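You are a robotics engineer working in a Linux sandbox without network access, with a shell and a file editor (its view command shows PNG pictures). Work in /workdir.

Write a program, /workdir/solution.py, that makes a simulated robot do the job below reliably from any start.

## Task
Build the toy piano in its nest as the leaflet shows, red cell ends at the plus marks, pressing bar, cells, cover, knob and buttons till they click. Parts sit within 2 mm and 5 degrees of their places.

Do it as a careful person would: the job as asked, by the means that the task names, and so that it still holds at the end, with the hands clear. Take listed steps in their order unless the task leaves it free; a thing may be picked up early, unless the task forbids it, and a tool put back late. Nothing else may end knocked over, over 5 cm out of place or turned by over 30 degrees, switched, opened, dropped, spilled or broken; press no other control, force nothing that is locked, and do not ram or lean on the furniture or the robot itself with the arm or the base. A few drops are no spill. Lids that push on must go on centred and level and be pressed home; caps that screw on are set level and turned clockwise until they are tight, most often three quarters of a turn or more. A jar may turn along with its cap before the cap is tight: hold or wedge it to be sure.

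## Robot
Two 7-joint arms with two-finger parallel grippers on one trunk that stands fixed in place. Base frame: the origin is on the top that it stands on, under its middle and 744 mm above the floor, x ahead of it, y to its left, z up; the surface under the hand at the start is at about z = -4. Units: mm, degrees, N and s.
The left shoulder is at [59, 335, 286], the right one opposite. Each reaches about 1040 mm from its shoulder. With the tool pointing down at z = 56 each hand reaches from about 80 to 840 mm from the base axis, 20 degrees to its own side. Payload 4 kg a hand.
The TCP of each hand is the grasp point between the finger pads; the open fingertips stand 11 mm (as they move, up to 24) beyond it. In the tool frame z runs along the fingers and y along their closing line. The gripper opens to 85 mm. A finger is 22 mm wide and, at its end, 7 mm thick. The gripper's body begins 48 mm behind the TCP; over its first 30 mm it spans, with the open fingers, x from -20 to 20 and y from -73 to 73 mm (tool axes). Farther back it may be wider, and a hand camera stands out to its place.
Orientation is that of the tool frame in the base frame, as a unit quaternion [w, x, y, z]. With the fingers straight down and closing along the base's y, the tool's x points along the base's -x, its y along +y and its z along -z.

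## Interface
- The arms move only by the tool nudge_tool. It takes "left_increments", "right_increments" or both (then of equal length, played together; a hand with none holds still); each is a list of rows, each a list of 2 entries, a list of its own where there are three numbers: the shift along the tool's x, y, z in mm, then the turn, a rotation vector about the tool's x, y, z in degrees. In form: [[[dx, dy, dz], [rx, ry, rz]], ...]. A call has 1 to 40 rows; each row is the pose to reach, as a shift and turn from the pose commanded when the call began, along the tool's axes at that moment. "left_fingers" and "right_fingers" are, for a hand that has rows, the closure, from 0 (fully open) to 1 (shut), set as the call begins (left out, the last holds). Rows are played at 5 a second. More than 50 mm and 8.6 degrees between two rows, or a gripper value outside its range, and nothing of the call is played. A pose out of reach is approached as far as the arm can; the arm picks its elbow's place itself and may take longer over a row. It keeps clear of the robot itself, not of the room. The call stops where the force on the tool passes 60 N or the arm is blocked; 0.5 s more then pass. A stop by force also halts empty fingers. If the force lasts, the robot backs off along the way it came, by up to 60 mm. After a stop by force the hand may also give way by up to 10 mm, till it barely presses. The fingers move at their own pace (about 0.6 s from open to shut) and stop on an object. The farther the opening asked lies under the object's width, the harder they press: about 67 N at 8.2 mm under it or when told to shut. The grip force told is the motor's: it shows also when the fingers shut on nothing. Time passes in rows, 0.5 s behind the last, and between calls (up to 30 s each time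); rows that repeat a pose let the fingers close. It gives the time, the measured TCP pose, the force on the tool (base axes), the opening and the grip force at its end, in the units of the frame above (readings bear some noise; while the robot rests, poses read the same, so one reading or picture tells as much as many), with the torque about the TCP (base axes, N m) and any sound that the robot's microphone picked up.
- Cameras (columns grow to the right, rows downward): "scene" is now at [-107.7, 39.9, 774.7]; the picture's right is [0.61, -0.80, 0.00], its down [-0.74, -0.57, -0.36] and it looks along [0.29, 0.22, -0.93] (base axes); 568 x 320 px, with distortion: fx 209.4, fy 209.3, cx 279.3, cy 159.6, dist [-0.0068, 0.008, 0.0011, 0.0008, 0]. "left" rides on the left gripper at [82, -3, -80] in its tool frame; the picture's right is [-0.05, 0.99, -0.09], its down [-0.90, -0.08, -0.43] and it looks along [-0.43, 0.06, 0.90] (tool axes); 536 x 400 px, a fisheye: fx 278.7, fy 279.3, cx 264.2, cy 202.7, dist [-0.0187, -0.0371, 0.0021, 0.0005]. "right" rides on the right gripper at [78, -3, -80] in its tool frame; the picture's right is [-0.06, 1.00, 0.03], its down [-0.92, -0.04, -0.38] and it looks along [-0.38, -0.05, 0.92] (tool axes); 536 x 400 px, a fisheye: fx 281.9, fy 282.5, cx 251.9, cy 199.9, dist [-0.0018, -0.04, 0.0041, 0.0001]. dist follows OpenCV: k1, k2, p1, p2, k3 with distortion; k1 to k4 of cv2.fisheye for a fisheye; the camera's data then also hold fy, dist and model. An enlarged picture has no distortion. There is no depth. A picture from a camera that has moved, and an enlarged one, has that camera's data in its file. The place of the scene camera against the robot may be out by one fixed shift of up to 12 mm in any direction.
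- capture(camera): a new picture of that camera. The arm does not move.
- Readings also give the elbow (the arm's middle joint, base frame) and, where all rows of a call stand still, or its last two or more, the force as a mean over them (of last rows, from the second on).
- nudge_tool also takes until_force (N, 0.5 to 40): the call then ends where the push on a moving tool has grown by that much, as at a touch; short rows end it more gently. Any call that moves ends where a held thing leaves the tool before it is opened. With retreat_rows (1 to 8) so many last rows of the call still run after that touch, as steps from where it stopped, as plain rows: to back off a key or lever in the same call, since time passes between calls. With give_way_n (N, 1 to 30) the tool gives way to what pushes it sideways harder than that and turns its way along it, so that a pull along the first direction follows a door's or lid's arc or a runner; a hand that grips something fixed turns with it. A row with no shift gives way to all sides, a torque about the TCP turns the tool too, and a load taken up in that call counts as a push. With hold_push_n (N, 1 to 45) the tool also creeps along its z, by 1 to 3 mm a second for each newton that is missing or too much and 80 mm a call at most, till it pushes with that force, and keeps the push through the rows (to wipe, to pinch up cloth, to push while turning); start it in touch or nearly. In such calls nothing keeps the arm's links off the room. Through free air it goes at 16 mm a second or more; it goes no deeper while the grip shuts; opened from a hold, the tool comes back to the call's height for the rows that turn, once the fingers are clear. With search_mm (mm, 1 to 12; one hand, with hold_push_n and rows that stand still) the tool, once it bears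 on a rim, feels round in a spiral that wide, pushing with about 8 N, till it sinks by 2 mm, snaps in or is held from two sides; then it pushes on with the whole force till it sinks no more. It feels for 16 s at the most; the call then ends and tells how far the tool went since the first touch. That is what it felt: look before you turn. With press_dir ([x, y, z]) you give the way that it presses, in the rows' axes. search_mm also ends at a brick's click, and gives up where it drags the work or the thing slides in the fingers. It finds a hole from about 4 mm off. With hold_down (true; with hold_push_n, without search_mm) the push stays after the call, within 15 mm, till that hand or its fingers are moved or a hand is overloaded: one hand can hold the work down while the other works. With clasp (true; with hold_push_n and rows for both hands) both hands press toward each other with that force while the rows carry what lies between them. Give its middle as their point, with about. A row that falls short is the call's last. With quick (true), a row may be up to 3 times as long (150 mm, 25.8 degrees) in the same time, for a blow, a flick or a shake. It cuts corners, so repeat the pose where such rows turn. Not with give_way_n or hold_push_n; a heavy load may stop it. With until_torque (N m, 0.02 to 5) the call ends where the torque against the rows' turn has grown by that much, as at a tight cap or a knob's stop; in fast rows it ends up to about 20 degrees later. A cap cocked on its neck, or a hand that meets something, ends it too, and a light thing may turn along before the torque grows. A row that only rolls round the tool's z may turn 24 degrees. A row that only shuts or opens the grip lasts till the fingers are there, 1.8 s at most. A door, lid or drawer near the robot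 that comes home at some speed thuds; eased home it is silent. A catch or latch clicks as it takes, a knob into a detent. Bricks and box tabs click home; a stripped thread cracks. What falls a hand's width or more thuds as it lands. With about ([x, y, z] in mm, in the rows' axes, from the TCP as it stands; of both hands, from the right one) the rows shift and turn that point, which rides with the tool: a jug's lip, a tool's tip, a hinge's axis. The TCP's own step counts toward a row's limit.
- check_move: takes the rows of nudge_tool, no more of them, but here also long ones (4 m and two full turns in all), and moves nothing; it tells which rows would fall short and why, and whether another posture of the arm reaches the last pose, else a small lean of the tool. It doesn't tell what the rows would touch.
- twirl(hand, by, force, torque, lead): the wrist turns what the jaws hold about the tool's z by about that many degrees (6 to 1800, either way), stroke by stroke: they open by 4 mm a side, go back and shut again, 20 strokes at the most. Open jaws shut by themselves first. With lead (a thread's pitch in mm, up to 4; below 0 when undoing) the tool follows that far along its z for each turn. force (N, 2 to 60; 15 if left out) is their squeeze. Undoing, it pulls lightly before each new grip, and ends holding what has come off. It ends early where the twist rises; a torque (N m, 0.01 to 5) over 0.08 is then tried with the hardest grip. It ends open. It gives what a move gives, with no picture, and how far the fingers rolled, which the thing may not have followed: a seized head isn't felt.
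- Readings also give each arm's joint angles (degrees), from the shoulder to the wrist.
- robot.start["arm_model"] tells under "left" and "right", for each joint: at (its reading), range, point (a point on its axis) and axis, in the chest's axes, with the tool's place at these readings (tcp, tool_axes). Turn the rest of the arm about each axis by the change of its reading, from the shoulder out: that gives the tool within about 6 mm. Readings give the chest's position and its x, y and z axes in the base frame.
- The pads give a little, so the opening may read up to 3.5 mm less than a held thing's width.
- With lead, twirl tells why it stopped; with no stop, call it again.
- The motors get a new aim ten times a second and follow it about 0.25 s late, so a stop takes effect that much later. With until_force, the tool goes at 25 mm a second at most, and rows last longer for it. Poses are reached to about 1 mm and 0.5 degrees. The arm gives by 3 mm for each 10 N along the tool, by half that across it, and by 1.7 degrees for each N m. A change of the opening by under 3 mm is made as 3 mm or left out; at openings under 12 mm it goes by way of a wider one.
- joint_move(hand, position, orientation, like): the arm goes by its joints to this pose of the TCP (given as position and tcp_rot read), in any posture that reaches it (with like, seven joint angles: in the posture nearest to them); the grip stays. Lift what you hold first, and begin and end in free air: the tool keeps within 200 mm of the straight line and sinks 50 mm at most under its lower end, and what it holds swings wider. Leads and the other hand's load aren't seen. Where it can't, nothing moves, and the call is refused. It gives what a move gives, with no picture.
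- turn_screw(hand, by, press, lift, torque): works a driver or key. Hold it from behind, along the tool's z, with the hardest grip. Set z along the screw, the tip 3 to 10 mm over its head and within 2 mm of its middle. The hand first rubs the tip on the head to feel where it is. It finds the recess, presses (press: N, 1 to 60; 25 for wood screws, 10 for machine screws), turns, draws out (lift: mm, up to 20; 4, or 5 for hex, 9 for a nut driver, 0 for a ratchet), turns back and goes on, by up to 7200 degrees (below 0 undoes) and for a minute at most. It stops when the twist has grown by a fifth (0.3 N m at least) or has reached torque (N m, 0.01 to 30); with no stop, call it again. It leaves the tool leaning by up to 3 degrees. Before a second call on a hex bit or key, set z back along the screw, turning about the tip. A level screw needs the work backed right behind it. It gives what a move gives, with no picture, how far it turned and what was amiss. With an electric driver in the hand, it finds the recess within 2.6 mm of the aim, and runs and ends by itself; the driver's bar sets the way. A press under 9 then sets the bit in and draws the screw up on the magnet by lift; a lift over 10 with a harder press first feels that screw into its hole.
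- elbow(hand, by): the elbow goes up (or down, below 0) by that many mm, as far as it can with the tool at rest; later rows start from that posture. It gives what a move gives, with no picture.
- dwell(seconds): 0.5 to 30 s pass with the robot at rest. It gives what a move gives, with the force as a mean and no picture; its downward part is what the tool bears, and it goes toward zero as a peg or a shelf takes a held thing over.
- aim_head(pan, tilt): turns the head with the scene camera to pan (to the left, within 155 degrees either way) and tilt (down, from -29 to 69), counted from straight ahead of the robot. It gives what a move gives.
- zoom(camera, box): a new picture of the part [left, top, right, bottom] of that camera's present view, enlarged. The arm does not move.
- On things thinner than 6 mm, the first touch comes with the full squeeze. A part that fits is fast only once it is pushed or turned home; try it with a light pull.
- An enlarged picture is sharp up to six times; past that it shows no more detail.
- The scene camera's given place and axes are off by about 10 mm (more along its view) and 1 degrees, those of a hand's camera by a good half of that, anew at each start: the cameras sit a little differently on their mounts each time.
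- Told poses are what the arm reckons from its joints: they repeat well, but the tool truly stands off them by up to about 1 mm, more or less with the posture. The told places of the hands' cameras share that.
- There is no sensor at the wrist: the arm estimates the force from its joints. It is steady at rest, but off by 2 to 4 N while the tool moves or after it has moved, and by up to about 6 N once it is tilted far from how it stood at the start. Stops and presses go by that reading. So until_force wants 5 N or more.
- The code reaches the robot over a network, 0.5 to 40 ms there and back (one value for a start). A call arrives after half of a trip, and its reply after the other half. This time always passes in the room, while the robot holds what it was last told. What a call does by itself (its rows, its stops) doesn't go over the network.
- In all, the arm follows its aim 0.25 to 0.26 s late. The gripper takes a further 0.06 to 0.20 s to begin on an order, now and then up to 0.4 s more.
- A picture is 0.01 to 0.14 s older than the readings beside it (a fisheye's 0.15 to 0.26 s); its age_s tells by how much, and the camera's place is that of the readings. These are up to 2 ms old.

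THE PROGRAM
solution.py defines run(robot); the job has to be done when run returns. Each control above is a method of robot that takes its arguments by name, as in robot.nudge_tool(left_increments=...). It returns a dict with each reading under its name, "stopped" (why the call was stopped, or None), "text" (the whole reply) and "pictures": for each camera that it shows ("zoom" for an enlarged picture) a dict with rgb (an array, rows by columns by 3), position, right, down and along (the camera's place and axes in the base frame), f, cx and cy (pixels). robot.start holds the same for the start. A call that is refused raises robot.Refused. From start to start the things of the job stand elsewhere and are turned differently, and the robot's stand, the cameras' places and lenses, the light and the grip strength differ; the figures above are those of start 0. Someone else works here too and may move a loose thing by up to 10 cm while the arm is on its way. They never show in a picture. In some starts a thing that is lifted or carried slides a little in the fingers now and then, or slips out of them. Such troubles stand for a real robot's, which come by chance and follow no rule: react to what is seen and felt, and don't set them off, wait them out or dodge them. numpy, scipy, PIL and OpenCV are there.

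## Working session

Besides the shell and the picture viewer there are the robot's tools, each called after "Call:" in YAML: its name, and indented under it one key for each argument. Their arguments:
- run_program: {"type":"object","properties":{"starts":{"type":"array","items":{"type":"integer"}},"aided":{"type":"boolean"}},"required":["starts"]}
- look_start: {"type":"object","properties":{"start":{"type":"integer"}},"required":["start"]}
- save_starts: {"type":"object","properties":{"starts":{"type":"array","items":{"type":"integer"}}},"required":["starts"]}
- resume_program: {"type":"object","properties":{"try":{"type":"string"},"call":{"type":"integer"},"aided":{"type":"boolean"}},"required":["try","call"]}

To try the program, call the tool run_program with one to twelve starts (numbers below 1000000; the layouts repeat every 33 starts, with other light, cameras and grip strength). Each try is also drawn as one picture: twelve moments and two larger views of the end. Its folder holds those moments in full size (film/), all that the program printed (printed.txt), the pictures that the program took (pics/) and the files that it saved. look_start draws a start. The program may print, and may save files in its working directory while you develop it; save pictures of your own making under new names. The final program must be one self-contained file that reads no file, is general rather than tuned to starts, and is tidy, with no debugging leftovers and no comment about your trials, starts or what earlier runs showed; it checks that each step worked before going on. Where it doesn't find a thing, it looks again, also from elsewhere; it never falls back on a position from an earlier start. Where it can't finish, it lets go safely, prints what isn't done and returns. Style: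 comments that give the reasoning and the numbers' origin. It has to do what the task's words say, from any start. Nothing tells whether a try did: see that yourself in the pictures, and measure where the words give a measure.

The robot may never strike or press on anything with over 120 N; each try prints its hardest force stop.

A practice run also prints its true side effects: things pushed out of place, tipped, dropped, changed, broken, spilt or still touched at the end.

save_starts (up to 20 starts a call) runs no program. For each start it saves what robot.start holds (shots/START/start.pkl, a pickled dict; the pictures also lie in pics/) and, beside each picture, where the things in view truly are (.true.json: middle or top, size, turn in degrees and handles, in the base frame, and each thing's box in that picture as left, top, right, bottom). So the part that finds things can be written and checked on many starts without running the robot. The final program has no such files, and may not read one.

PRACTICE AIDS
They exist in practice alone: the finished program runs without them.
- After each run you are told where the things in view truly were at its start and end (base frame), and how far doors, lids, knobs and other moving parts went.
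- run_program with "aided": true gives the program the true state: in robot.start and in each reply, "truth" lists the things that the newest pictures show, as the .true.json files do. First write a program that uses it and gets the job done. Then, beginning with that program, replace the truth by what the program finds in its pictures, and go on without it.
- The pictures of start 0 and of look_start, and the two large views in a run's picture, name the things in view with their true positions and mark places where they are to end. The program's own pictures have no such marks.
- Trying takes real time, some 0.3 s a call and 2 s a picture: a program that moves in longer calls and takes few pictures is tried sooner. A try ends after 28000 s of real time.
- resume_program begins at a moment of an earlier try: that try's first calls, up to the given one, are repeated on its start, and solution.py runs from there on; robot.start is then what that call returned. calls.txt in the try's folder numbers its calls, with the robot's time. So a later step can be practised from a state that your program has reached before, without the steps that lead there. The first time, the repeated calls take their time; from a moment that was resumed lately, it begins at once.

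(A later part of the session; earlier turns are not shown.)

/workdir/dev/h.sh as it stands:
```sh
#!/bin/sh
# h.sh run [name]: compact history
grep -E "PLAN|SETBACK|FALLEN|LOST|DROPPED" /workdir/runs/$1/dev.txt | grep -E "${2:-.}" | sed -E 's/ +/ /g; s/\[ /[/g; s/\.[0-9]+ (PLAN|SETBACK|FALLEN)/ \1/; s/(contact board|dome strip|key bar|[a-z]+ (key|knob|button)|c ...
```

```bash
cd /workdir && cat src/l_job.py
```

```text
# ---------------------------------------------------------------------------
# The job.
# ---------------------------------------------------------------------------
class Job:
    def __init__(self, rig, arms):
        self.rig, self.arms = rig, arms
        base = base_from_head(self.rig)
        columns = [(*arm.shoulder[:2], 63) for arm in self.arms] + [(-45, 0, 63)]
        self.room = Room(-4, base.pose @ shift(0, 235, -FLOOR_HEIGHT), columns)
        for arm, other in zip(self.arms, self.arms[::-1]):
            arm.room, arm.other = self.room, other
        # The arm that has the base at the handier distance measures it; the other one then only its own camera.
        first = min(self.arms, key=lambda arm: abs(np.linalg.norm((base.pose[:3, 3] - arm.shoulder)[:2]) - 400))
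        base, redness = calibrate(first, base, (40, 40, 12, 5, 0.06), 3)
        self.room.table = base.pose[2, 3] - FLOOR_HEIGHT
        self.room.leaflet = base.pose @ shift(0, 243, -FLOOR_HEIGHT)
        base, more = calibrate(first.other, base, (0.7, 0.7, 0.7, 0.1, 0.001), 2)
        sheet, hues = read_leaflet(self.arms, base)
        self.room.leaflet = flat(*sheet.pose[:2, 3], self.room.table, yaw_of(base.pose))
        self.parts = parts_list(hues, redness + more)
        self.piano = base       # the base with all that is built in so far
        self.table = Table(self.arms, base, self.parts)

    def seat(self, part, piano=None):
        piano = piano or self.piano
        pose = piano.pose @ part.seat
        pose[:3, 3] = piano.world(part.seat[:3, 3])
        return Body(part.kind.laid, pose, piano.scale)

    # Looking and planning ------------------------------------------------
    def look_from(self, body, cost):
        """A picture of the body from the cheapest place, by cost(arm, pose, the direction toward the camera)."""
        size = body.size
        places = [(arm, T, unit((T @ arm.mount)[:3, 3] - body.middle)) for arm in self.arms
                  for T in arm.outlooks(body.middle, 185 + 0.35 * size, 4 + size / 17)]
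        if not places:
            raise Setback("no camera can get over it")
        arm, T, _ = min(places, key=lambda place: cost(*place))
        arm.travel(T, WIDE)
        return arm, arm.look(around(body.middle, size / 2 + 35))

    def settle(self, part, guess, arm, view, found):
        """Takes the best of what was found for the part, or notes that it is not at the guessed place."""
        # Out of all attitudes, some will match half of the edges of nearly anything.
        # Once it has been sought in vain a few times, a poorer match has to do.
        least = (0.57 if part.astray and not part.kind.long else 0.33) - 0.04 * min(len(self.table.refuted[part.looks]), 3)
        found = [body for body in found if body.score > least and self.table.loose(part, body) and self.table.could_be(part, body)]
        part.located = bool(found)
        if not found:
            self.table.refuted[part.looks].append(guess)
            self.table.look_about(arm, guess)
            raise Setback("it is not where it was thought to be")
        part.body = max(found, key=lambda body: body.score - apart(body, guess) / 300)
        self.table.note(view, part.body.middle, part.kind.size / 2)
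        self.table.forget(part.body)

    def inspect(self, part, rough):
        """Looks at an upright part from above, with the hand that is likely to take it, turned about as it will be then."""
        kind = part.kind
        carry = best_carry(*(holds(self.arms, kind, kind.grips, body, TAKE_GAP, lambda T, opening: 0)
                             for body in (rough, self.seat(part))), part.failures)

        # A lamp's reflection can wash out a glossy top, so each look after a miss is from another side.
        misses = len(self.table.refuted[part.looks])
        sight = turn(X * 14 * min(misses, 1)) @ turn(Z * 137 * misses)

        def cost(arm, T, direction):
            likely = carry.manner and arm is carry.manner.arm
            return tilt_of(sight @ toward(direction)) + (gap(T, rough.pose @ carry.take)[1] / 12 if likely else arm.effort(T) / 4 + 20)

        arm, view = self.look_from(rough, cost)
        found = spot(view, part, self.room.table, rough.scale, rough.middle, 30, [replace(rough, score=1.0)])
        self.settle(part, rough, arm, view, found)
        part.body = best_fit(kind, part.body, [view], freedom(kind, 3, 5, 8), widths=(2, 1.2, 0.6, 0.3, 0.2))
        return [view]

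    def examine(self, part, rough):
        """Looks at a part that may lie anyhow, from above and from both sides."""
        across = rough.pose[:3, 0 if part.kind is KEY else 1] * (1, 1, 0)
        views = []
        for wanted in (unit(Z + 0.55 * unit(across)), unit(Z - 0.55 * unit(across)), Z):
            arm, view = self.look_from(rough, lambda arm, T, direction: np.linalg.norm(direction - wanted) + arm.effort(T) / 150)
            views.insert(0, view)
        self.settle(part, rough, arm, view, [fallen(views, part, rough, self.piano)])
        return views

    def plan(self, part, view):
        """The next carry, and the free spot where it ends if the seat is easier to get to from there."""
        kind, body = part.kind, part.body
        near = [self.piano] + part.bumps + self.table.neighbours(body)
        grips = kind.grips + (roomy_grips(kind.grips[0], body, near) if part.astray and kind in (BOARD, BAR) else [])

        def seen(T, opening):
            """On the piano, its model tells better than a picture what is in the way."""
            return 0 if covers(self.piano, body, -15) else clutter(view, body, T, opening)

        start = {}
        if tilt_of(body.pose) < 25:
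            start = holds(self.arms, kind, grips, body, TAKE_GAP,
                          lambda T, opening: 12 * np.sqrt(crowding(raised(T, 1.5), opening, near)) + seen(T, opening))
            start = {manner: (cost + part.slip_cost(manner.tilt), grasp) for manner, (cost, grasp) in start.items()}
        end = holds(self.arms, kind, grips, self.seat(part).carried(shift(Z * kind.drop)), LEAVE_GAP,
                    lambda T, opening: 40 * np.sqrt(crowding(T, opening, [self.piano])))
        direct = best_carry(start, end, part.failures)
        options = [(direct.cost, direct, None)]
        least = [min((cost for cost, _ in ways.values()), default=np.inf) for ways in (start, end)]
        # Each detour makes the next one dearer, the more so for a long part, which mostly goes back to its rack.
        # The thin board is hard to get off the bare table, so it goes there only as a last resort.
        detour = DETOUR * (1 + part.detours * (3 if kind.long else 1))
        if direct.cost > sum(least) + detour and (kind is not BOARD or direct.cost > 400):
            for pose in itertools.islice(self.table.free_spots(part, np.eye(4)), 0, 200, 5):
                there = holds(self.arms, kind, grips, replace(body, pose=pose), TAKE_GAP, lambda T, opening: 0)
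                first, second = best_carry(start, there, part.failures), best_carry(there, end, part.failures)
                options.append((first.cost + second.cost + detour, first, pose))
                if options[-1][0] < sum(least) + detour + 8:
                    break
        if part.astray or not start:
            pinch = best_pinch(self.arms, part, near, seen)
            options.append((pinch.cost + detour + least[1], pinch, None))
        cost, carry, pose = min(options, key=lambda option: option[0])
        if cost == np.inf:
            raise Setback("no hand can get at it")
        return carry, pose

    # Taking --------------------------------------------------------------
    def take(self, part, carry, views):
        arm, grip, kind, body = carry.manner.arm, carry.manner.grip, part.kind, part.body
        T, width = body.pose_at(grip.place[0]) @ carry.take, grip.width * body.scale
        arm.travel(raised(T, 45), width + TAKE_GAP)
        if arm.feel(raised(T, grip.depth + 16)) > 4:
            raise Setback("the hand met something above it")
        # This last picture, at a slant, gives the height, and shows whether the part is still there.
        views = views + [arm.look(body.world(body.shape.corners() * 1.1 + np.sign(body.shape.corners()) * 10))]
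        body = replace(body, pivot=inv(body.pose) @ shift(body.middle) @ toward(views[0].eye - body.middle))
        body = fit(body, views, (1, 1, 6, 0, 0, 0, 0), search=(0, 0, span(9, 0.5), 0, 0, 0, 0))
        body = best_fit(kind, centred(body), views, freedom(kind, 1, 1, 3), [self.piano])
        if not part.astray:
            # From above alone, a part that leans on something may seem to lean the other way.
            level = replace(body, pose=flat(*body.pose[:3, 3], yaw_of(body.pose)))
            spread = np.multiply(freedom(kind, 2, 5, min(1000 / kind.size, 15))[:6], (1, 1, 1, 1, 1, 0.3))
            body = second_opinion(kind, body, level, spread, views, freedom(kind, 1, 1, 3), [self.piano])
        body = fit(body, views[-1:], freedom(kind, 0.7, 0.2, 0.3), [self.piano], widths=(0.8, 0.5, 0.3, 0.2))
        if body.score < (0.45 if part.astray else 0.6):
            raise Setback("it does not lie as it was seen")
        part.body = body
        if part.home is None:
            part.home = flat(*body.pose[:3, 3], yaw_of(body.pose))
        T = body.pose_at(grip.place[0]) @ carry.take
        if arm.feel(raised(T, grip.depth + 5)) > 3 or arm.feel(T, 3) > max(grip.slack, (3.5 + kind.long) * part.astray):
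            part.bumps.append(Body(fingertip_marks(arm.opening), arm.pose))
            raise Setback("the fingers met something beside it")
        if arm.pose[2, 3] > T[2, 3] + 0.7:
            # Pressed on what it lies on with 10 to 15 N, the pads do not ride up over a thin part.
            arm.move(shift(Z * (-4 if kind is BOARD else -2.5)) @ arm.aim)
        try:
            arm.close_on(width, kind.squeeze)
        finally:
            if arm.opening > width + 3:
                part.bumps.append(Body(fingertip_marks(arm.opening), raised(arm.pose, 5)))
        # The pads centre it and square it up; what else the hand was off by stays.
        off = inv(T) @ arm.pose
        off = shift(off[:3, 3] * (1, 0, 1)) @ turn(rotvec(off) * Y)
        arm.load, arm.droop = Body(kind.laid, inv(carry.leave @ off), body.scale), kind.droop

    def hand_over(self, kind, giver, T, pinch, grasp):
        """The other hand takes the part in the air, from its top side."""
        taker, width = giver.other, pinch.width * giver.load.scale
        giver.travel(T)
        U = giver.pose @ giver.load.pose @ grasp
        taker.parked = False
        taker.fly(U @ shift(Z * -90), width + MEET_GAP)
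        try:
            if taker.feel(U) > 3:
                raise Setback("the hands do not get close enough to each other")
            taker.close_on(width, kind.squeeze)
            taker.load, taker.droop, giver.load = replace(giver.load, pose=inv(grasp)), 2 * kind.droop, None
        finally:
            free = giver if taker.load else taker
            free.grip(free.opening + MEET_GAP)
            free.move(free.aim @ shift(Z * -90), 12)

    # Setting down --------------------------------------------------------
    def set_aside(self, part, arm, pose):
        T = pose @ inv(arm.load.pose)
        arm.travel(T)
        if arm.feel(shift(Z * 12) @ T) > 3:
            raise Setback("something is in the way on the free spot")
        arm.feel(shift(Z * -6) @ T, 2)
        part.body, part.bumps = replace(arm.load, pose=pose), []
        part.astray |= part.kind.long
        arm.release(TAKE_GAP)

    def put_down(self, part, arm):
        """Sets the held part on a free spot: upright if the grasp allows, else as it lay."""
        attitude = np.eye(4) if stands_up(inv(arm.load.pose)) else turn(rotvec(turn(Z * -yaw_of(part.body.pose)) @ part.body.pose))
        spots = list(itertools.islice(self.table.free_spots(part, attitude), 300))
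        costs = [arm.strain(WIDE, pose @ inv(arm.load.pose), shift(Z * 90) @ pose @ inv(arm.load.pose))
                 + i / 10 + 200 * (part.kind is BOARD and i > 1) for i, pose in enumerate(spots)]
        if min(costs, default=np.inf) == np.inf:
            raise Setback("there is no free spot to set it down")
        self.set_aside(part, arm, spots[int(np.argmin(costs))])

    def measure(self, part, arm):
        """Finds the held part and the piano in the same pictures, so that the arm's own errors cancel; gives the seat."""
        kind, expected = part.kind, arm.load.carried(arm.pose)
        views = arm.look_over(expected) + [arm.look(around(self.seat(part).middle, 75))]
        expected = replace(expected, pivot=inv(arm.load.pose) @ shift(Z * 20))
        doubt, widths = (2, 0.5, 1, 1, 3, 0 if kind.repeat == ROUND else 1, 0), (0.8, 0.5, 0.3, 0.2)
        load = best_fit(kind, expected, views, doubt, widths=widths, search=(span(4, 0.5), 0, span(2, 0.5), 0, span(3, 0.5), 0, 0))
        # It may have slid or swung in the plane of the pads.
        load = second_opinion(kind, load, load, (6, 0, 4, 0, 8, 0), views, doubt)
        if load.score < 0.4:
            raise Setback("it does not sit in the fingers as it was taken")
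        arm.load = load.carried(inv(arm.pose))
        return self.seat(part, fit(self.piano, views, (0.7, 0.7, 0.5, 0.1, 0.1, 0.15, 0), [load], widths=widths))

    def lined_up(self, part, arm):
        """Whether the held part is right over its seat: it sinks just as well where it has slid off beside its pins."""
        seat = self.measure(part, arm)
        load = arm.load.carried(arm.pose)
        return part.kind.misfit(load, seat.carried(shift(Z * (load.pose - seat.pose)[2, 3]))) < 3

    def insert(self, part, arm):
        """Lowers the held part onto its pins or into its rim by feel, presses it if it should click, and lets go."""
        kind, seat = part.kind, self.seat(part)

        def target(height):
            return shift(Z * height) @ seat.pose @ inv(arm.load.pose)

        def jammed():
            return arm.pose[2, 3] > target(max(kind.drop + 1.5, kind.entry - 3.5))[2, 3]

        if kind.long:
            carry_askew(arm, target(kind.entry + 20))
        arm.travel(target(kind.entry + 20))
        arm.move(target(kind.entry + 20), 12)
        seat = self.measure(part, arm)
        for attempt in range(3):
            arm.feel(target(kind.entry + 4))
            seat = self.measure(part, arm)
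            arm.move(target(kind.entry + 2))
            arm.feel(target(kind.drop or -1.5), 2)
            if not jammed():
                break
            if attempt:
                arm.press(10, search_mm=3)
                if self.rig.clicked or not jammed() and self.lined_up(part, arm):
                    break
            arm.ease()
            arm.feel(shift(Z * (target(kind.entry + 4) - arm.aim)[2, 3]) @ arm.aim)
        else:
            raise Setback("it jams above its seat")
        if kind.clicks:
            # Pushed harder than they squeeze, the pads would slide down the part.
            with suppress(Setback):
                arm.press_till_click(min(float(arm.read("grip_force")) + 6, 45))
        arm.release(LEAVE_GAP)

    def check_seat(self, part, arm, proud):
        """Looks whether the part lies on its seat, or up to that far above it. One picture tells the height to 2 mm."""
        arm.move(arm.aloft(arm.aim))
        arm.grip(70)
        seat = self.seat(part)
        views, widths = arm.look_over(seat), (0.8, 0.5, 0.3, 0.2)
        piano = fit(self.piano, views, (0.7, 0.7, 0.5, 0.1, 0.1, 0.15, 0), [seat], widths=widths)
        seat = self.seat(part, piano)
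        refit = partial(best_fit, BAR) if part.kind is BAR else fit
        part.body = refit(centred(seat), views, freedom(part.kind, 1, 1, 2), [piano],
                          search=(span(2, 0.5), span(2, 0.5), np.arange(-1, proud + 3, 0.5), 0, 0, 0, 0))
        height = np.clip((part.body.pose - seat.pose)[2, 3], 0, proud)
        if part.body.score < 0.6 or part.kind.misfit(part.body, seat.carried(shift(Z * height))) > 3 + proud / 4:
            part.astray = True
            raise Setback("it has come to lie off its seat")

    def press_home(self, part):
        """Presses on the middle of the part's top with shut fingertips, till it clicks.

        Upright, their flat ends keep it level; tilted, they bear with one corner, and may cock it.
        """
        top = part.body.world((0, part.kind.grips[0].place[1], part.kind.shape.corners()[-1, 2]))
        ways = []
        for arm, heading, tilt in itertools.product(self.arms, range(0, 360, 15), (0, 3, 10, 20, 30, 40)):
            T = shift(top) @ hand_pose(heading, tilt) @ shift(min(2 * tilt, 10), 0, -fingertip(0))
            ways.append((arm.strain(0, T, shift(Z * 70) @ T) + 10 * tilt + arm.effort(T), arm, T))
        _, arm, T = min(ways, key=lambda way: way[0])
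        arm.travel(T, 0)
        arm.feel(shift(Z * 8) @ T)
        arm.feel(shift(Z * -4) @ T, 2)
        arm.press_till_click(50)
        arm.ease()
        arm.move(shift(Z * 25) @ arm.aim, 8)
        if not self.rig.clicked:
            if part.kind is BAR and part.astray:
                # It looks the same from below, but clicks only the right way up.
                part.body = turned(part.body, DOWN)
            part.astray = True
            raise Setback("it does not click")

    # One part after the other --------------------------------------------
    def advance(self, part):
        """Takes the part once, and brings it to its seat or to a better place."""
        self.table.tune(part)
        rough = part.body
        if not part.located:
            rough, part.bumps = self.table.next_sighting(part), []
        views = (self.examine if part.astray else self.inspect)(part, rough)
        if not part.kind.clicks and part.kind.misfit(part.body, self.seat(part)) < 2.5:
            part.seated = True
            return
        carry, aside = self.plan(part, views[0])
        arm = carry.manner.arm
        part.failures.append(carry.manner)
        self.take(part, carry, views)
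        part.detours += isinstance(carry.manner.grip, Pinch) or aside is not None
        if isinstance(carry.manner.grip, Pinch):
            if not stands_up(carry.leave) and (place := meeting(arm, part.kind)):
                self.hand_over(part.kind, arm, *place)
                arm = arm.other
            self.put_down(part, arm)
        elif aside is not None:
            self.set_aside(part, arm, aside)
        else:
            self.insert(part, arm)
            if not part.kind.clicks:
                self.check_seat(part, arm, 0)
            elif not self.rig.clicked:
                self.check_seat(part, arm, 4)
                self.press_home(part)
            part.seated = True
        part.failures.pop()

    def let_go(self, part):
        """Leaves both hands empty and clear, whatever went wrong."""
        for arm in sorted(self.arms, key=lambda arm: arm.load is not None):
            if arm.load and arm.holding:
                with suppress(Setback):
                    arm.ease()
                    self.put_down(part, arm)
            if arm.load and arm.holding:
                with suppress(Setback):
                    arm.feel(shift(Z * (self.room.table - arm.aim[2, 3])) @ arm.aim, 10)
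            if arm.load:
                last = arm.load.carried(arm.pose)
                part.body = Body(last.shape, flat(*last.pose[:2, 3], self.room.table + 20, yaw_of(last.pose)), last.scale)
                part.astray, part.bumps = True, []
            if arm.load or arm.aloft(arm.pose)[2, 3] > arm.pose[2, 3] + 10:
                arm.release(LEAVE_GAP)

    def install(self, part):
        setbacks, self.rig.clicked = 0, False
        for _ in range(16):
            try:
                self.advance(part)
            except Setback as setback:
                print(f"{part.name}: {setback}")
                with suppress(Setback):
                    self.let_go(part)
                setbacks += 1
                part.astray |= setbacks > 4
                # Pulling at a part that has clicked home would lift the piano out of its nest.
                part.seated = part.kind.clicks and self.rig.clicked
            if part.seated:
                shape = self.piano.shape.joined(part.kind.laid, part.seat[:3, 3])
                self.piano = replace(self.piano, shape=shape)
                self.room.tallest = max(self.room.tallest, self.piano.world(shape.corners())[:, 2].max() - self.room.table)
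                return
        raise Lost(f"the {part.name} could not be fitted")

    def build(self):
        while self.table.unseen.mean() > 0.1 and self.table.survey(1):
            pass
        try:
            for part in self.parts:
                self.install(part)
            print("The piano is built.")
        except Lost as loss:
            print(f"Stopped, as {loss}. Not fitted: {', '.join(part.name for part in self.parts if not part.seated)}.")
        for arm in self.arms:
            with suppress(Setback):
                arm.park()


def run(robot):
    rig = Rig(robot)
    arms = [Arm(rig, side) for side in ("left", "right")]
    for _ in range(3):
        try:
            return Job(rig, arms).build()
        except Setback as setback:
            print(f"Setting up: {setback}")
    print("Nothing is built.")
```

```bash
cd /workdir && N=30 dev/h.sh 032_start149; echo; N=30 dev/h.sh 032_start155; ls runs/032_start149 | head -30; grep -n "DROPPED" runs/032_start149/dev.txt
```

```text
 P tilt 1 left Grip [14 0] 22 0 0 30   186 DROPPED contact board ! it slipped out of the fingers 
202 F #54 v25 0.95 [436 -181 8.41] up [0. 0.02 1. ] [([436, -182, 9.0], 0)] P tilt 1 left Grip [-14 0] 22 0 0 38 ! it slipped out of the fingers 
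238 F #70 v29 0.94 [436 -181 8.66] up [0. 0.02 1. ] [([436, -182, 9.0], 0)] P tilt 1 right Grip [-14 0] 22 0 13 51 P tilt 1 left Grip [0 0] 16 0 0 0   358 DROPPED dome strip ! it slipped out
372 F #106 v43 0.89 [247 -190 12] up [-0. 0. 1.] [([248, -192, 15], 0)] 


 P tilt 1 right Grip [-14 0] 22 0 0 30   166 DROPPED contact board ! it slipped out of the fingers 
181 F #51 v23 0.62 [405 285 11] up [-0. 0.03 1. ] [([405, 284, 12], 0)] P tilt 2 right Grip [14 0] 22 0 0 43 P tilt 0 right Grip [0 0] 16 0 13 8   247 DROPPED dome strip ! it slipped out of 
264 F #87 v37 0.26 [312 288 27 ] up [-0.07 -0.88 0.47] [([311, 288, 28], 61)] ! not there 
293 F #100 v41 0.25 [311 288 28 ] up [-0.07 -0.88 0.47] [([311, 288, 28], 61)] ! not there 
492 F #133 v65 0.28 [386 283 -6.92] up [-0.01 0.99 -0.11] [] P tilt 96 right Pinch [0. 0. 4.4] 8.8 90 20 317 ! bump 
538 F #149 v69 0.28 [385 288 -5.74] up [0.01 0.97 -0.25] [] P tilt 104 left Pinch [28 0. 4.4] 8.8 90 0 288 ! bump 
613 F #165 v73 0.26 [384 289 -3.32] up [0. 0.96 -0.29] [] P tilt 107 left Pinch [-28 0. 4.4] 8.8 90 0 254 ! bump 
662 F #181 v77 0.27 [384 288 -3.67] up [0. 0.96 -0.29] [] P tilt 107 left Pinch [42 0. 4.4] 8.8 90 0 304 ! bump 
712 F #197 v81 0.27 [384 286 -3.77] up [0. 0.96 -0.29] [] P tilt 107 left Pinch [-42 0. 4.4] 8.8 90 0 291 ! bump 
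764 F #213 v85 0.28 [386 264 -3.79] up [0. 0.96 -0.29] [] P tilt 107 left Pinch [-42 0. 4.4] 8.8 90 20 301 ! bump 
820 F #229 v89 0.37 [384 289 -3.8 ] up [0. 0.96 -0.29] [] P tilt 107 left Pinch [14 0. 4.4] 8.8 90 0 322 ! it does not lie as it was seen 
866 F #245 v93 0.27 [384 288 -3.51] up [0. 0.95 -0.3 ] [] P tilt 107 left Pinch [-14 0. 4.4] 8.8 90 0 330 ! it does not lie as it was seen 
908 F #261 v97 0.26 [384 290 -3.64] up [0. 0.95 -0.3 ] [] P tilt 108 left Pinch [14 0. 4.4] 8.8 90 20 338 ! bump 
959 F #277 v101 0.27 [384 290 -3.29] up [0. 0.96 -0.29] [] P tilt 107 left Pinch [-14 0. 4.4] 8.8 90 20 357 ! bump
1011 F #293 v105 0.27 [384 290 -4.36] up [0. 0.95 -0.31] [] P tilt 108 left Pinch [0. 0. 4.4] 8.8 90 0 427 ! it does not lie as it was seen
1062 F #309 v109 0.26 [384 286 -3.75] up [0. 0.95 -0.3 ] [] P tilt 107 right Pinch [-28 0. 4.4] 8.8 90 0 405 ! bump
1114 F #325 v113 0.22 [385 289 -7.51] up [0.02 0.97 -0.23] [] ! not there 1114 LOST the could not be fitted 

calls.txt
ck132.pkl
ck156.pkl
ck63.pkl
ck78.pkl
ck94.pkl
dev.txt
film
film.png
log.pkl
pics
printed.txt
solution.py
130: 186.4 DROPPED contact board
260: 358.2 DROPPED dome strip
```

```bash
cd /workdir && cat src/f_arm.py
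```

```text
# ---------------------------------------------------------------------------
# The arms: what they reach, what they must keep clear of, and how they move and look.
# ---------------------------------------------------------------------------
WIDE = 85.2                     # the opening read with the fingers fully open
DOWN = np.diag([1.0, -1, -1, 1])


class Setback(Exception):
    """A step did not work out; the text says what was seen or felt."""


class Lost(Exception):
    """A step cannot be done at all."""


def hand_pose(heading, tilt):
    """The tool with its camera toward the heading and the fingers leaning that way by tilt."""
    return turn(Z * heading) @ turn(Y * -tilt) @ DOWN


def raised(T, height):
    """The tool moved up by that much, in the plane of its pads."""
    return shift(unit(Z - T[:3, 1] * T[2, 1]) * height) @ T


def zyz(R):
    return np.degrees([np.arctan2(R[1, 2], R[0, 2]), np.arccos(np.clip(R[2, 2], -1, 1)),
                       np.arctan2(R[2, 1], -R[2, 0])])


def straight(A, B, step):
    """Poses from A (left out) to B, at most step mm and a sixth of that in degrees apart."""
    distance, angle = gap(A, B)
    count = int(max(distance, angle * 6) / step) + 1
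    return [blend(A, B, (i + 1) / count) for i in range(count)]


class Rig:
    """The robot with its newest readings."""

    def __init__(self, robot):
        self.robot = robot
        self.readings = dict(robot.start)
        self.clicked = False

    def call(self, name, **arguments):
        try:
            reply = getattr(self.robot, name)(**arguments)
        except self.robot.Refused as refusal:
            raise Setback(f"{name} was refused: {refusal}") from None
        self.readings.update(reply)
        self.clicked |= any(sound in str(reply.get("heard")) for sound in ("snap", "click"))
        return reply


@dataclass
class Room:
    """The table's height, the middle of the leaflet's foot, and the robot's own columns (x, y, radius)."""
    table: float
    leaflet: np.ndarray
    columns: list
    tallest: float = 50.0       # the cover with its handle, while it lies on the table

    def clearance(self, balls):
        """The least gap between these balls (x, y, z, radius) and what stands up from the table."""
        x, y, z = apply(inv(self.leaflet), balls[:, :3]).T
        # The sheet is 420 mm wide, stands 265 high and leans back by 30 degrees against the wall;
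        # another kit's leaflet stands in line with it on the right.
        beside = np.minimum(np.abs(x) - 212, 520 - x)
        gaps = [np.maximum.reduce([beside, z - 275, 0.5 * z - 0.866 * y]), 170 - y]
        gaps += [np.hypot(balls[:, 0] - a, balls[:, 1] - b) - r for a, b, r in self.columns]
        return float(np.min(np.array(gaps) - balls[:, 3]))


class Arm:
    def __init__(self, rig, side):
        self.rig, self.side = rig, side
        self.sign = 1 if side == "left" else -1
        model = rig.readings["arm_model"][side]
        points = np.vstack([model["point"], model["tcp"]]) + rig.readings["chest position"]
        self.shoulder = np.append(points[0, :2], points[1, 2])
        self.upper, self.fore, self.hand = np.linalg.norm(points[3::2] - points[1:-1:2], axis=1)
        self.lens = rig.readings["pictures"][side]
        self.told_mount = inv(self.pose) @ camera_pose(self.lens)
        self.correction = np.eye(4)     # from the camera's told pose to its true one
        self.load = None                # the held part, in the tool frame
        self.droop = 0.0                # how far its ends hang down
        self.aim, self.aim_readings = self.pose, 1      # the pose commanded, and how many readings tell it
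        self.room = self.other = None
        self.parked = False

    def read(self, name):
        return np.array(self.rig.readings[f"{self.side}_{name}"], float)

    @property
    def pose(self):
        T = shift(self.read("position"))
        T[:3, :3] = Rotation.from_quat(np.roll(self.read("tcp_rot"), -1)).as_matrix()
        return T

    @property
    def opening(self):
        return float(np.clip(self.read("opening"), 0, WIDE))

    @property
    def holding(self):
        """Empty fingers bear no force, unless they have shut on each other."""
        return self.read("grip_force") > 1 and self.opening > 0.6

    @property
    def mount(self):
        return self.told_mount @ self.correction

    # Reach ---------------------------------------------------------------
    def wrist(self, T):
        return T[:3, 3] - self.hand * T[:3, 2] - self.shoulder

    def bend(self, T):
        squares = np.sum(self.wrist(T) ** 2) - self.upper ** 2 - self.fore ** 2
        return np.degrees(np.arccos(np.clip(squares / (2 * self.upper * self.fore), -1, 1)))

    def joints_for(self, T, swivel):
        """Shoulder and wrist are ball joints, so the elbow's swivel from straight up fixes all seven angles."""
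        line, bend = unit(self.wrist(T)), self.bend(T)
        out = turn(line * swivel)[:3, :3] @ unit(Z - line * line[2])
        upper = unit(line * (self.upper + self.fore * np.cos(np.radians(bend)))
                     + out * self.fore * np.sin(np.radians(bend)))
        hinge = np.cross(out, line)
        frame = np.column_stack([np.cross(hinge, upper), hinge, upper])
        first = zyz(frame)
        if abs(first[2]) > 90:
            first = first * (1, -1, 1) + (180, 0, 180)
        last = zyz((frame @ turn(Y * bend)[:3, :3]).T @ T[:3, :3]) + (0, 0, 180)
        return wrap(np.r_[first * (-self.sign, 1, self.sign), bend, last * (self.sign, 1, self.sign)])

    def posture(self, T):
        """Joint angles a few degrees inside their ranges, and how strained they are; None if out of reach."""
        bend = self.bend(T)
        if 20 < bend < 142.5:
            for swivel in (0, 10, -10, 20, -20, 32, -32):
                q = self.joints_for(T, swivel)
                if abs(q[4]) < 125 and 15 < q[5] < 112 and abs(q[6]) < 168:
                    return q, abs(swivel) + max(0, bend - 137) * 3 + max(0, 38 - bend)
        return None

    def strain(self, opening, T, *others):
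        """The cost of working at T, infinite unless it and the other poses can be reached."""
        posture = self.posture(T)
        room = self.clearance(T, opening)
        if posture is None or room < -4 or any(self.posture(U) is None for U in others):
            return np.inf
        return posture[1] + max(0, abs(posture[0][6]) - 150) + max(0, 15 - room) + 3 * self.parked

    def balls(self, T, opening=None, load=None):
        """Balls (x, y, z, radius) that fill the fingers, palm, camera and wrist, and mark a load's edges."""
        opening = self.opening if opening is None else opening
        tip = fingertip(opening)
        rows = [(0, g * y, z, r) for g in (-1, 1) for y, z, r in (
            (opening / 2 + 3, tip - 12, 12), (opening / 2 + 20, tip - 62, 22), (43 + opening / 10, -68, 22))]
        rows += [(0, 0, z, 48) for z in (-100, -170, -240, -310)] + [(80, 0, -90, 30)]
        if load is not None:
            corners = load.world(load.shape.corners())
            rows += [(*p, 0) for p in np.linspace(corners[:4], corners[4:], 5).reshape(-1, 3)]
        rows = np.array(rows, float)
        rows[:, :3] = apply(T, rows[:, :3])
        return rows

    def clearance(self, T, opening=None, load=None):
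        """The least gap between the room and the hand, its load or the forearm, which lies above the line to the shoulder."""
        forearm = [(*(self.shoulder + self.wrist(T) * (share, share, 1)), 45) for share in (0.9, 0.8, 0.7)]
        return self.room.clearance(np.vstack([self.balls(T, opening, load), forearm]))

    # Paths ---------------------------------------------------------------
    def chart(self, T, roll):
        """A pose as the wrist's bearing and radius, the height, the tool's lean, and its spin.

        Straight lines in these values stay within reach and wind the last joint (now at roll) the right way.
        """
        wrist = self.wrist(T)
        bearing = np.degrees(np.arctan2(wrist[1], wrist[0]))
        local = turn(Z * -bearing) @ T
        lean = unit(np.cross(-Z, local[:3, 2])) * (180 - tilt_of(local))
        near = -self.sign * roll
        spin = near + wrap(yaw_of(turn(-lean) @ local) - near)
        return np.array([bearing, np.hypot(*wrist[:2]), T[2, 3], lean[0], lean[1], spin])

    def charted(self, values):
        bearing, radius, height, lean_x, lean_y, spin = values
        swing = turn(Z * bearing)
        T = swing @ turn((lean_x, lean_y, 0)) @ hand_pose(spin, 0)
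        T[:3, 3] = self.shoulder + swing[:3, 0] * radius + self.hand * T[:3, 2]
        T[2, 3] = height
        return T

    def sweep(self, a, b):
        coarse = [self.charted(a + (b - a) * t) for t in np.linspace(0, 1, 7)]
        # A row may be 50 mm and 8.6 degrees long. A part is carried at half that speed.
        step = 44 if self.load is None else 22
        count = int(6 * max(max(d / step, angle / 7.8) for d, angle in map(gap, coarse, coarse[1:]))) + 1
        # A load that is level at both ends may dip in between.
        return [self.aloft(self.charted(a + (b - a) * (i + 1) / count)) for i in range(count)]

    def aloft(self, T):
        """The pose, raised if need be till hand and load pass over all that lies on the table."""
        balls = self.balls(T, load=self.load)
        lowest = np.min(balls[:, 2] - balls[:, 3]) - (self.droop if self.load else 0)
        return shift(Z * max(0, self.room.table + self.room.tallest + 14 - lowest)) @ T

    def route(self, A, B, roll):
        """The sweep from A to B, with a step aside at either end where it would graze something."""
        # The elbow's range lets the wrist be 246 to 729 mm from the shoulder, with a little to spare.
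        spans = [246, 729] + [np.linalg.norm(self.wrist(T)) for T in (A, B)]

        def room_for(poses):
            if not all(min(spans) - 1 < np.linalg.norm(self.wrist(T)) < max(spans) + 1 for T in poses):
                return -1e3
            return min(self.clearance(T, load=self.load) for T in poses)

        def asides(T):
            forward, outward = -self.room.leaflet[:3, 1], unit((T[:3, 3] - self.shoulder) * (1, 1, 0))
            inward = outward * (290 - np.hypot(*self.wrist(T)[:2]))
            return [0 * Z, forward * 60, forward * 130, forward * 60 + Z * 150, outward * 70, outward * 150, inward, X * 80, X * 190]

        wanted = min(12, room_for([A]) - 1, room_for([B]) - 1)
        tried = []
        for a, b in sorted(itertools.product(asides(A), asides(B)), key=lambda ab: np.linalg.norm(ab, axis=1).sum()):
            first, last = shift(a) @ A, shift(b) @ B
            poses = (straight(A, first, 35) + self.sweep(self.chart(first, self.read("joint angles")[6]),
                                                         self.chart(last, roll)) + straight(last, B, 35))
            tried.append((room_for(poses), poses))
            if tried[-1][0] >= wanted:
                break
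        room, poses = max(tried, key=lambda pair: pair[0])
        if room < min(wanted, -5):
            raise Setback(f"the {self.side} hand has no free way")
        return poses

    # Moves ---------------------------------------------------------------
    def play(self, poses, opening=None, **options):
        """Plays these poses as rows.

        Rows count from the pose commanded, which is not told. The joints stick and slip around it
        by up to 0.6 mm at the tool, so it is taken as the mean of the readings since the last long move.
        """
        back, poses = inv(self.aim), straight(self.aim, poses[0], 49) + poses[1:]
        options[f"{self.side}_increments"] = [[(back @ T)[:3, 3].tolist(), rotvec(back @ T).tolist()] for T in poses]
        if opening is not None:
            options[f"{self.side}_fingers"] = float(np.clip(1 - opening / WIDE, 0, 1))
        reply = self.rig.call("nudge_tool", **options)
        distance, angle = gap(self.aim, poses[-1])
        kept = distance < 100 and angle < 10 and self.near(poses[-1], 2) and not reply["stopped"]
        self.aim_readings = min(self.aim_readings + 1, 8) if kept else 1
        self.aim = blend(poses[-1], self.pose, 1 / self.aim_readings)
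        if self.load is not None and not self.holding:
            raise Setback("it slipped out of the fingers")
        return reply

    def grip(self, opening):
        self.play([self.aim] * 3, opening)

    def close_on(self, width, squeeze):
        self.grip(max(0.0, width - squeeze) if width > 12 else 0.0)
        # The pads give, so the opening reads up to 3.5 mm low.
        if not (self.read("grip_force") > 5 and max(width - 4.5, 0.6) < self.opening < width + 3):
            raise Setback(f"the fingers closed to {self.opening:.1f} mm with {self.read('grip_force'):.0f} N "
                          f"on a part {width:.1f} mm wide")

    def move(self, T, step=25, opening=None, **options):
        """A straight move. The repeated rows let the arm come to rest before a picture, which is 0.26 s old."""
        return self.play(straight(self.aim, T, step) + [T] * 2, opening, **options)

    def feel(self, T, step=5):
        """A slow move that ends at a touch; gives how far short it ended."""
        if "out of reach" in self.move(T, step, until_force=8)["text"] and not self.near(T, 3):
            raise Setback(f"the {self.side} hand fell short")
        return gap(self.pose, T)[0]

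    def press(self, force, aside=0 * X, **options):
        """Pushes straight down with that force, and moves the aim that far aside meanwhile."""
        poses = [shift(aside * min(row / 3, 1)) @ self.aim for row in range(1, 7)]
        return self.play(poses, hold_push_n=force, press_dir=(-self.aim[2, :3]).tolist(), **options)

    def press_till_click(self, most):
        """Pushes harder step by step, with that many newtons at most, and then lightly again.

        A stretched arm bends under the load, and would drive the tool up to 9 mm aside, which cocks
        the part or slides off it. So each step takes back the drift and the side force (0.2 mm a
        newton) that the last one left, and half as much again for what it will bring. Past 5 mm
        in all, the elbow lags so far that the arm counts as blocked, and relaxes.
        """
        start, rest = self.pose, self.read("ft_force")
        taken_back = 0 * X
        for force in (15, 25, 35, 45):
            drift = ((self.pose - start)[:3, 3] - 0.2 * (self.read("ft_force") - rest)) * (1, 1, 0)
            if self.rig.clicked or force > most + 8 or np.linalg.norm(drift) > 6:
                break
            before, taken_back = taken_back, taken_back + 1.5 * drift
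            taken_back *= 5 / max(np.linalg.norm(taken_back), 5)
            if self.press(min(force, most), before - taken_back)["stopped"] and not self.rig.clicked:
                taken_back = 0 * X
                self.press(min(force, most))
        if not self.rig.clicked and most > 45 and self.read("ft_force")[2] > 40:
            # The stiffest catches take 42 N, and the force read may be 4 N off: 2 mm more give some 5 N more.
            self.move(shift(Z * -2) @ self.aim, 0.5)
        if self.read("ft_force")[2] > 14:
            self.press(8, taken_back)

    def ease(self):
        """Takes most of a push off, but not all, so as not to pull; the arm gives by 0.3 mm a newton."""
        for _ in range(3):
            if self.read("ft_force")[2] > 14:
                self.move(shift(Z * 0.3 * (self.read("ft_force")[2] - 6)) @ self.aim)

    def release(self, spare):
        """Opens by that much, and draws the fingers up along their pads. Openings under 12 mm would overshoot."""
        self.load = None
        self.ease()
        self.grip(max(self.opening + spare, 12.5))
        self.play(straight(self.aim, raised(self.aim, 25), 8))

    def travel(self, T, opening=None):
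        """Goes to that pose, or as near above it as is clear of things, with the other arm out of the way."""
        self.other.park()
        self.parked = False
        self.fly(T, opening)

    def fly(self, T, opening=None):
        here, A, B = self.aim, self.aloft(self.aim), self.aloft(T)
        if self.posture(B) is None:
            raise Setback(f"out of the {self.side} hand's reach")
        joints = self.posture(B)[0]
        poses = straight(here, A, 25 if self.load is None else 12) + self.route(A, B, joints[6]) + [B] * 3
        # At 22 rows a call, its whole turn stays under 180 degrees.
        for part in np.array_split(np.array(poses), (len(poses) + 21) // 22):
            reply = self.play(list(part), opening)
            if reply["stopped"] or not self.near(part[-1]):
                break
            # The arm lets its elbow drift aside, and may wind its shoulder up to the stops that way.
            if 40 < abs(self.read("joint angles")[2]) < 90:
                with suppress(Setback):
                    self.rig.call("elbow", hand=self.side, by=200)
                self.move(part[-1])
        wound = np.abs(self.read("joint angles")[[0, 2, 4]]) > (155, 125, 150)
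        if not self.near(B) or wound.any():
            if np.linalg.norm(self.read("ft_force")) > 20 or "leant on" in reply["text"]:
                raise Setback(f"the {self.side} hand met something on its way")
            self.change_posture(B)

    def near(self, T, within=5):
        distance, angle = gap(self.pose, T)
        return distance < within and angle < 0.4 * within

    def change_posture(self, T):
        """Goes by the joints where rows fall short; from higher up, since the tool may then sink by 50 mm."""
        high = shift(Z * 60) @ T
        joints = (self.posture(high) or self.posture(T))[0]
        self.move(shift(Z * 60) @ self.aloft(self.pose))
        quaternion = np.roll(Rotation.from_matrix(T[:3, :3]).as_quat(), 1)
        self.rig.call("joint_move", hand=self.side, position=high[:3, 3].tolist(),
                      orientation=quaternion.tolist(), like=joints.tolist())
        self.aim = self.pose
        self.move(T)
        if not self.near(T):
            raise Setback(f"the {self.side} hand fell short")

    def park(self):
        """Swings the arm out to its own side, above the height of the leaflets, so that the upper arm leans away too."""
        if not self.parked:
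            spin = np.clip(self.chart(self.pose, self.read("joint angles")[6])[5], -140, 140)
            places = [self.charted([self.sign * 80, radius, 310, 0, 0, spin]) for radius in (460, 390, 320)]
            self.fly(max(places, key=lambda T: min(self.clearance(T), 40)))
            self.parked = True

    # Pictures ------------------------------------------------------------
    def outlooks(self, point, distance, slant=12):
        """Poses within reach from which the camera sees that point, at a slant toward the fingers (which are at 40)."""
        ahead = np.array([-np.sin(np.radians(slant)), 0, np.cos(np.radians(slant))])
        found = []
        for heading, tilt in itertools.product(range(0, 360, 20), (0, 15, 30, 45)):
            T = shift(point) @ hand_pose(heading, tilt) @ shift(-self.mount[:3, 3] - ahead * distance)
            posture = self.posture(T)
            if posture and posture[1] < 12 and self.clearance(T, WIDE) > 25:
                found.append(T)
        return found

    def effort(self, T):
        """About how many rows the way there takes."""
        now = self.chart(self.pose, self.read("joint angles")[6])
        then = self.chart(T, self.joints_for(T, 0)[6])
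        distance, angle = gap(self.pose, T)
        return max(distance / 44, angle / 7.8, abs(then[5] - now[5]) / 10) + 20 * self.parked

    def look(self, points):
        """An enlarged picture that holds these points, as far as the camera sees them."""
        lens = self.lens
        q = apply(inv(self.pose @ self.mount), points)
        # The fisheye's frame ends at slopes of about 1.2 sideways and 0.85 up and down.
        limit = np.array([1.1, 0.85])
        slopes = np.clip(q[:, :2] / np.maximum(q[:, 2:], 1), -limit, limit)
        # Enlarged pictures are square, and gain nothing past six times.
        half = np.clip(np.ptp(slopes, axis=0).max() / 2, 0.17, 0.8)
        middle = np.clip((slopes.min(0) + slopes.max(0)) / 2, half - limit, limit - half)
        corners = middle + half * np.array([(-1, -1), (-1, 1), (1, -1), (1, 1)])
        angle = np.arctan(np.linalg.norm(corners, axis=1, keepdims=True))
        radius = angle * np.polyval(np.append(lens["dist"][::-1], 1), angle ** 2) * lens["f"]
        uv = np.clip(unit(corners) * radius + (lens["cx"], lens["cy"]), 0, lens["rgb"].shape[1::-1])
        box = [int(v) for v in np.sort(uv, axis=0)[1:3].ravel()]
        picture = self.rig.call("zoom", camera=self.side, box=box)["pictures"]["zoom"]
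        told = camera_pose(picture)
        return View(picture, told @ self.correction, [Body(gripper_shape(self.opening), told @ inv(self.told_mount))])

    def look_over(self, body):
        """Pictures of all of the body; of a long one, in two halves to get more detail."""
        corners = body.shape.corners()
        size, middle = np.ptp(corners, axis=0), corners.mean(0)
        corners = corners + 8 * np.sign(corners - middle)
        if size.max() < 80:
            return [self.look(body.world(corners))]
        along = size == size.max()
        return [self.look(body.world(np.where(along, half(corners, middle), corners))) for half in (np.minimum, np.maximum)]


def around(point, reach):
    return np.asarray(point, float) + reach * np.array([X, -X, Y, -Y])
```

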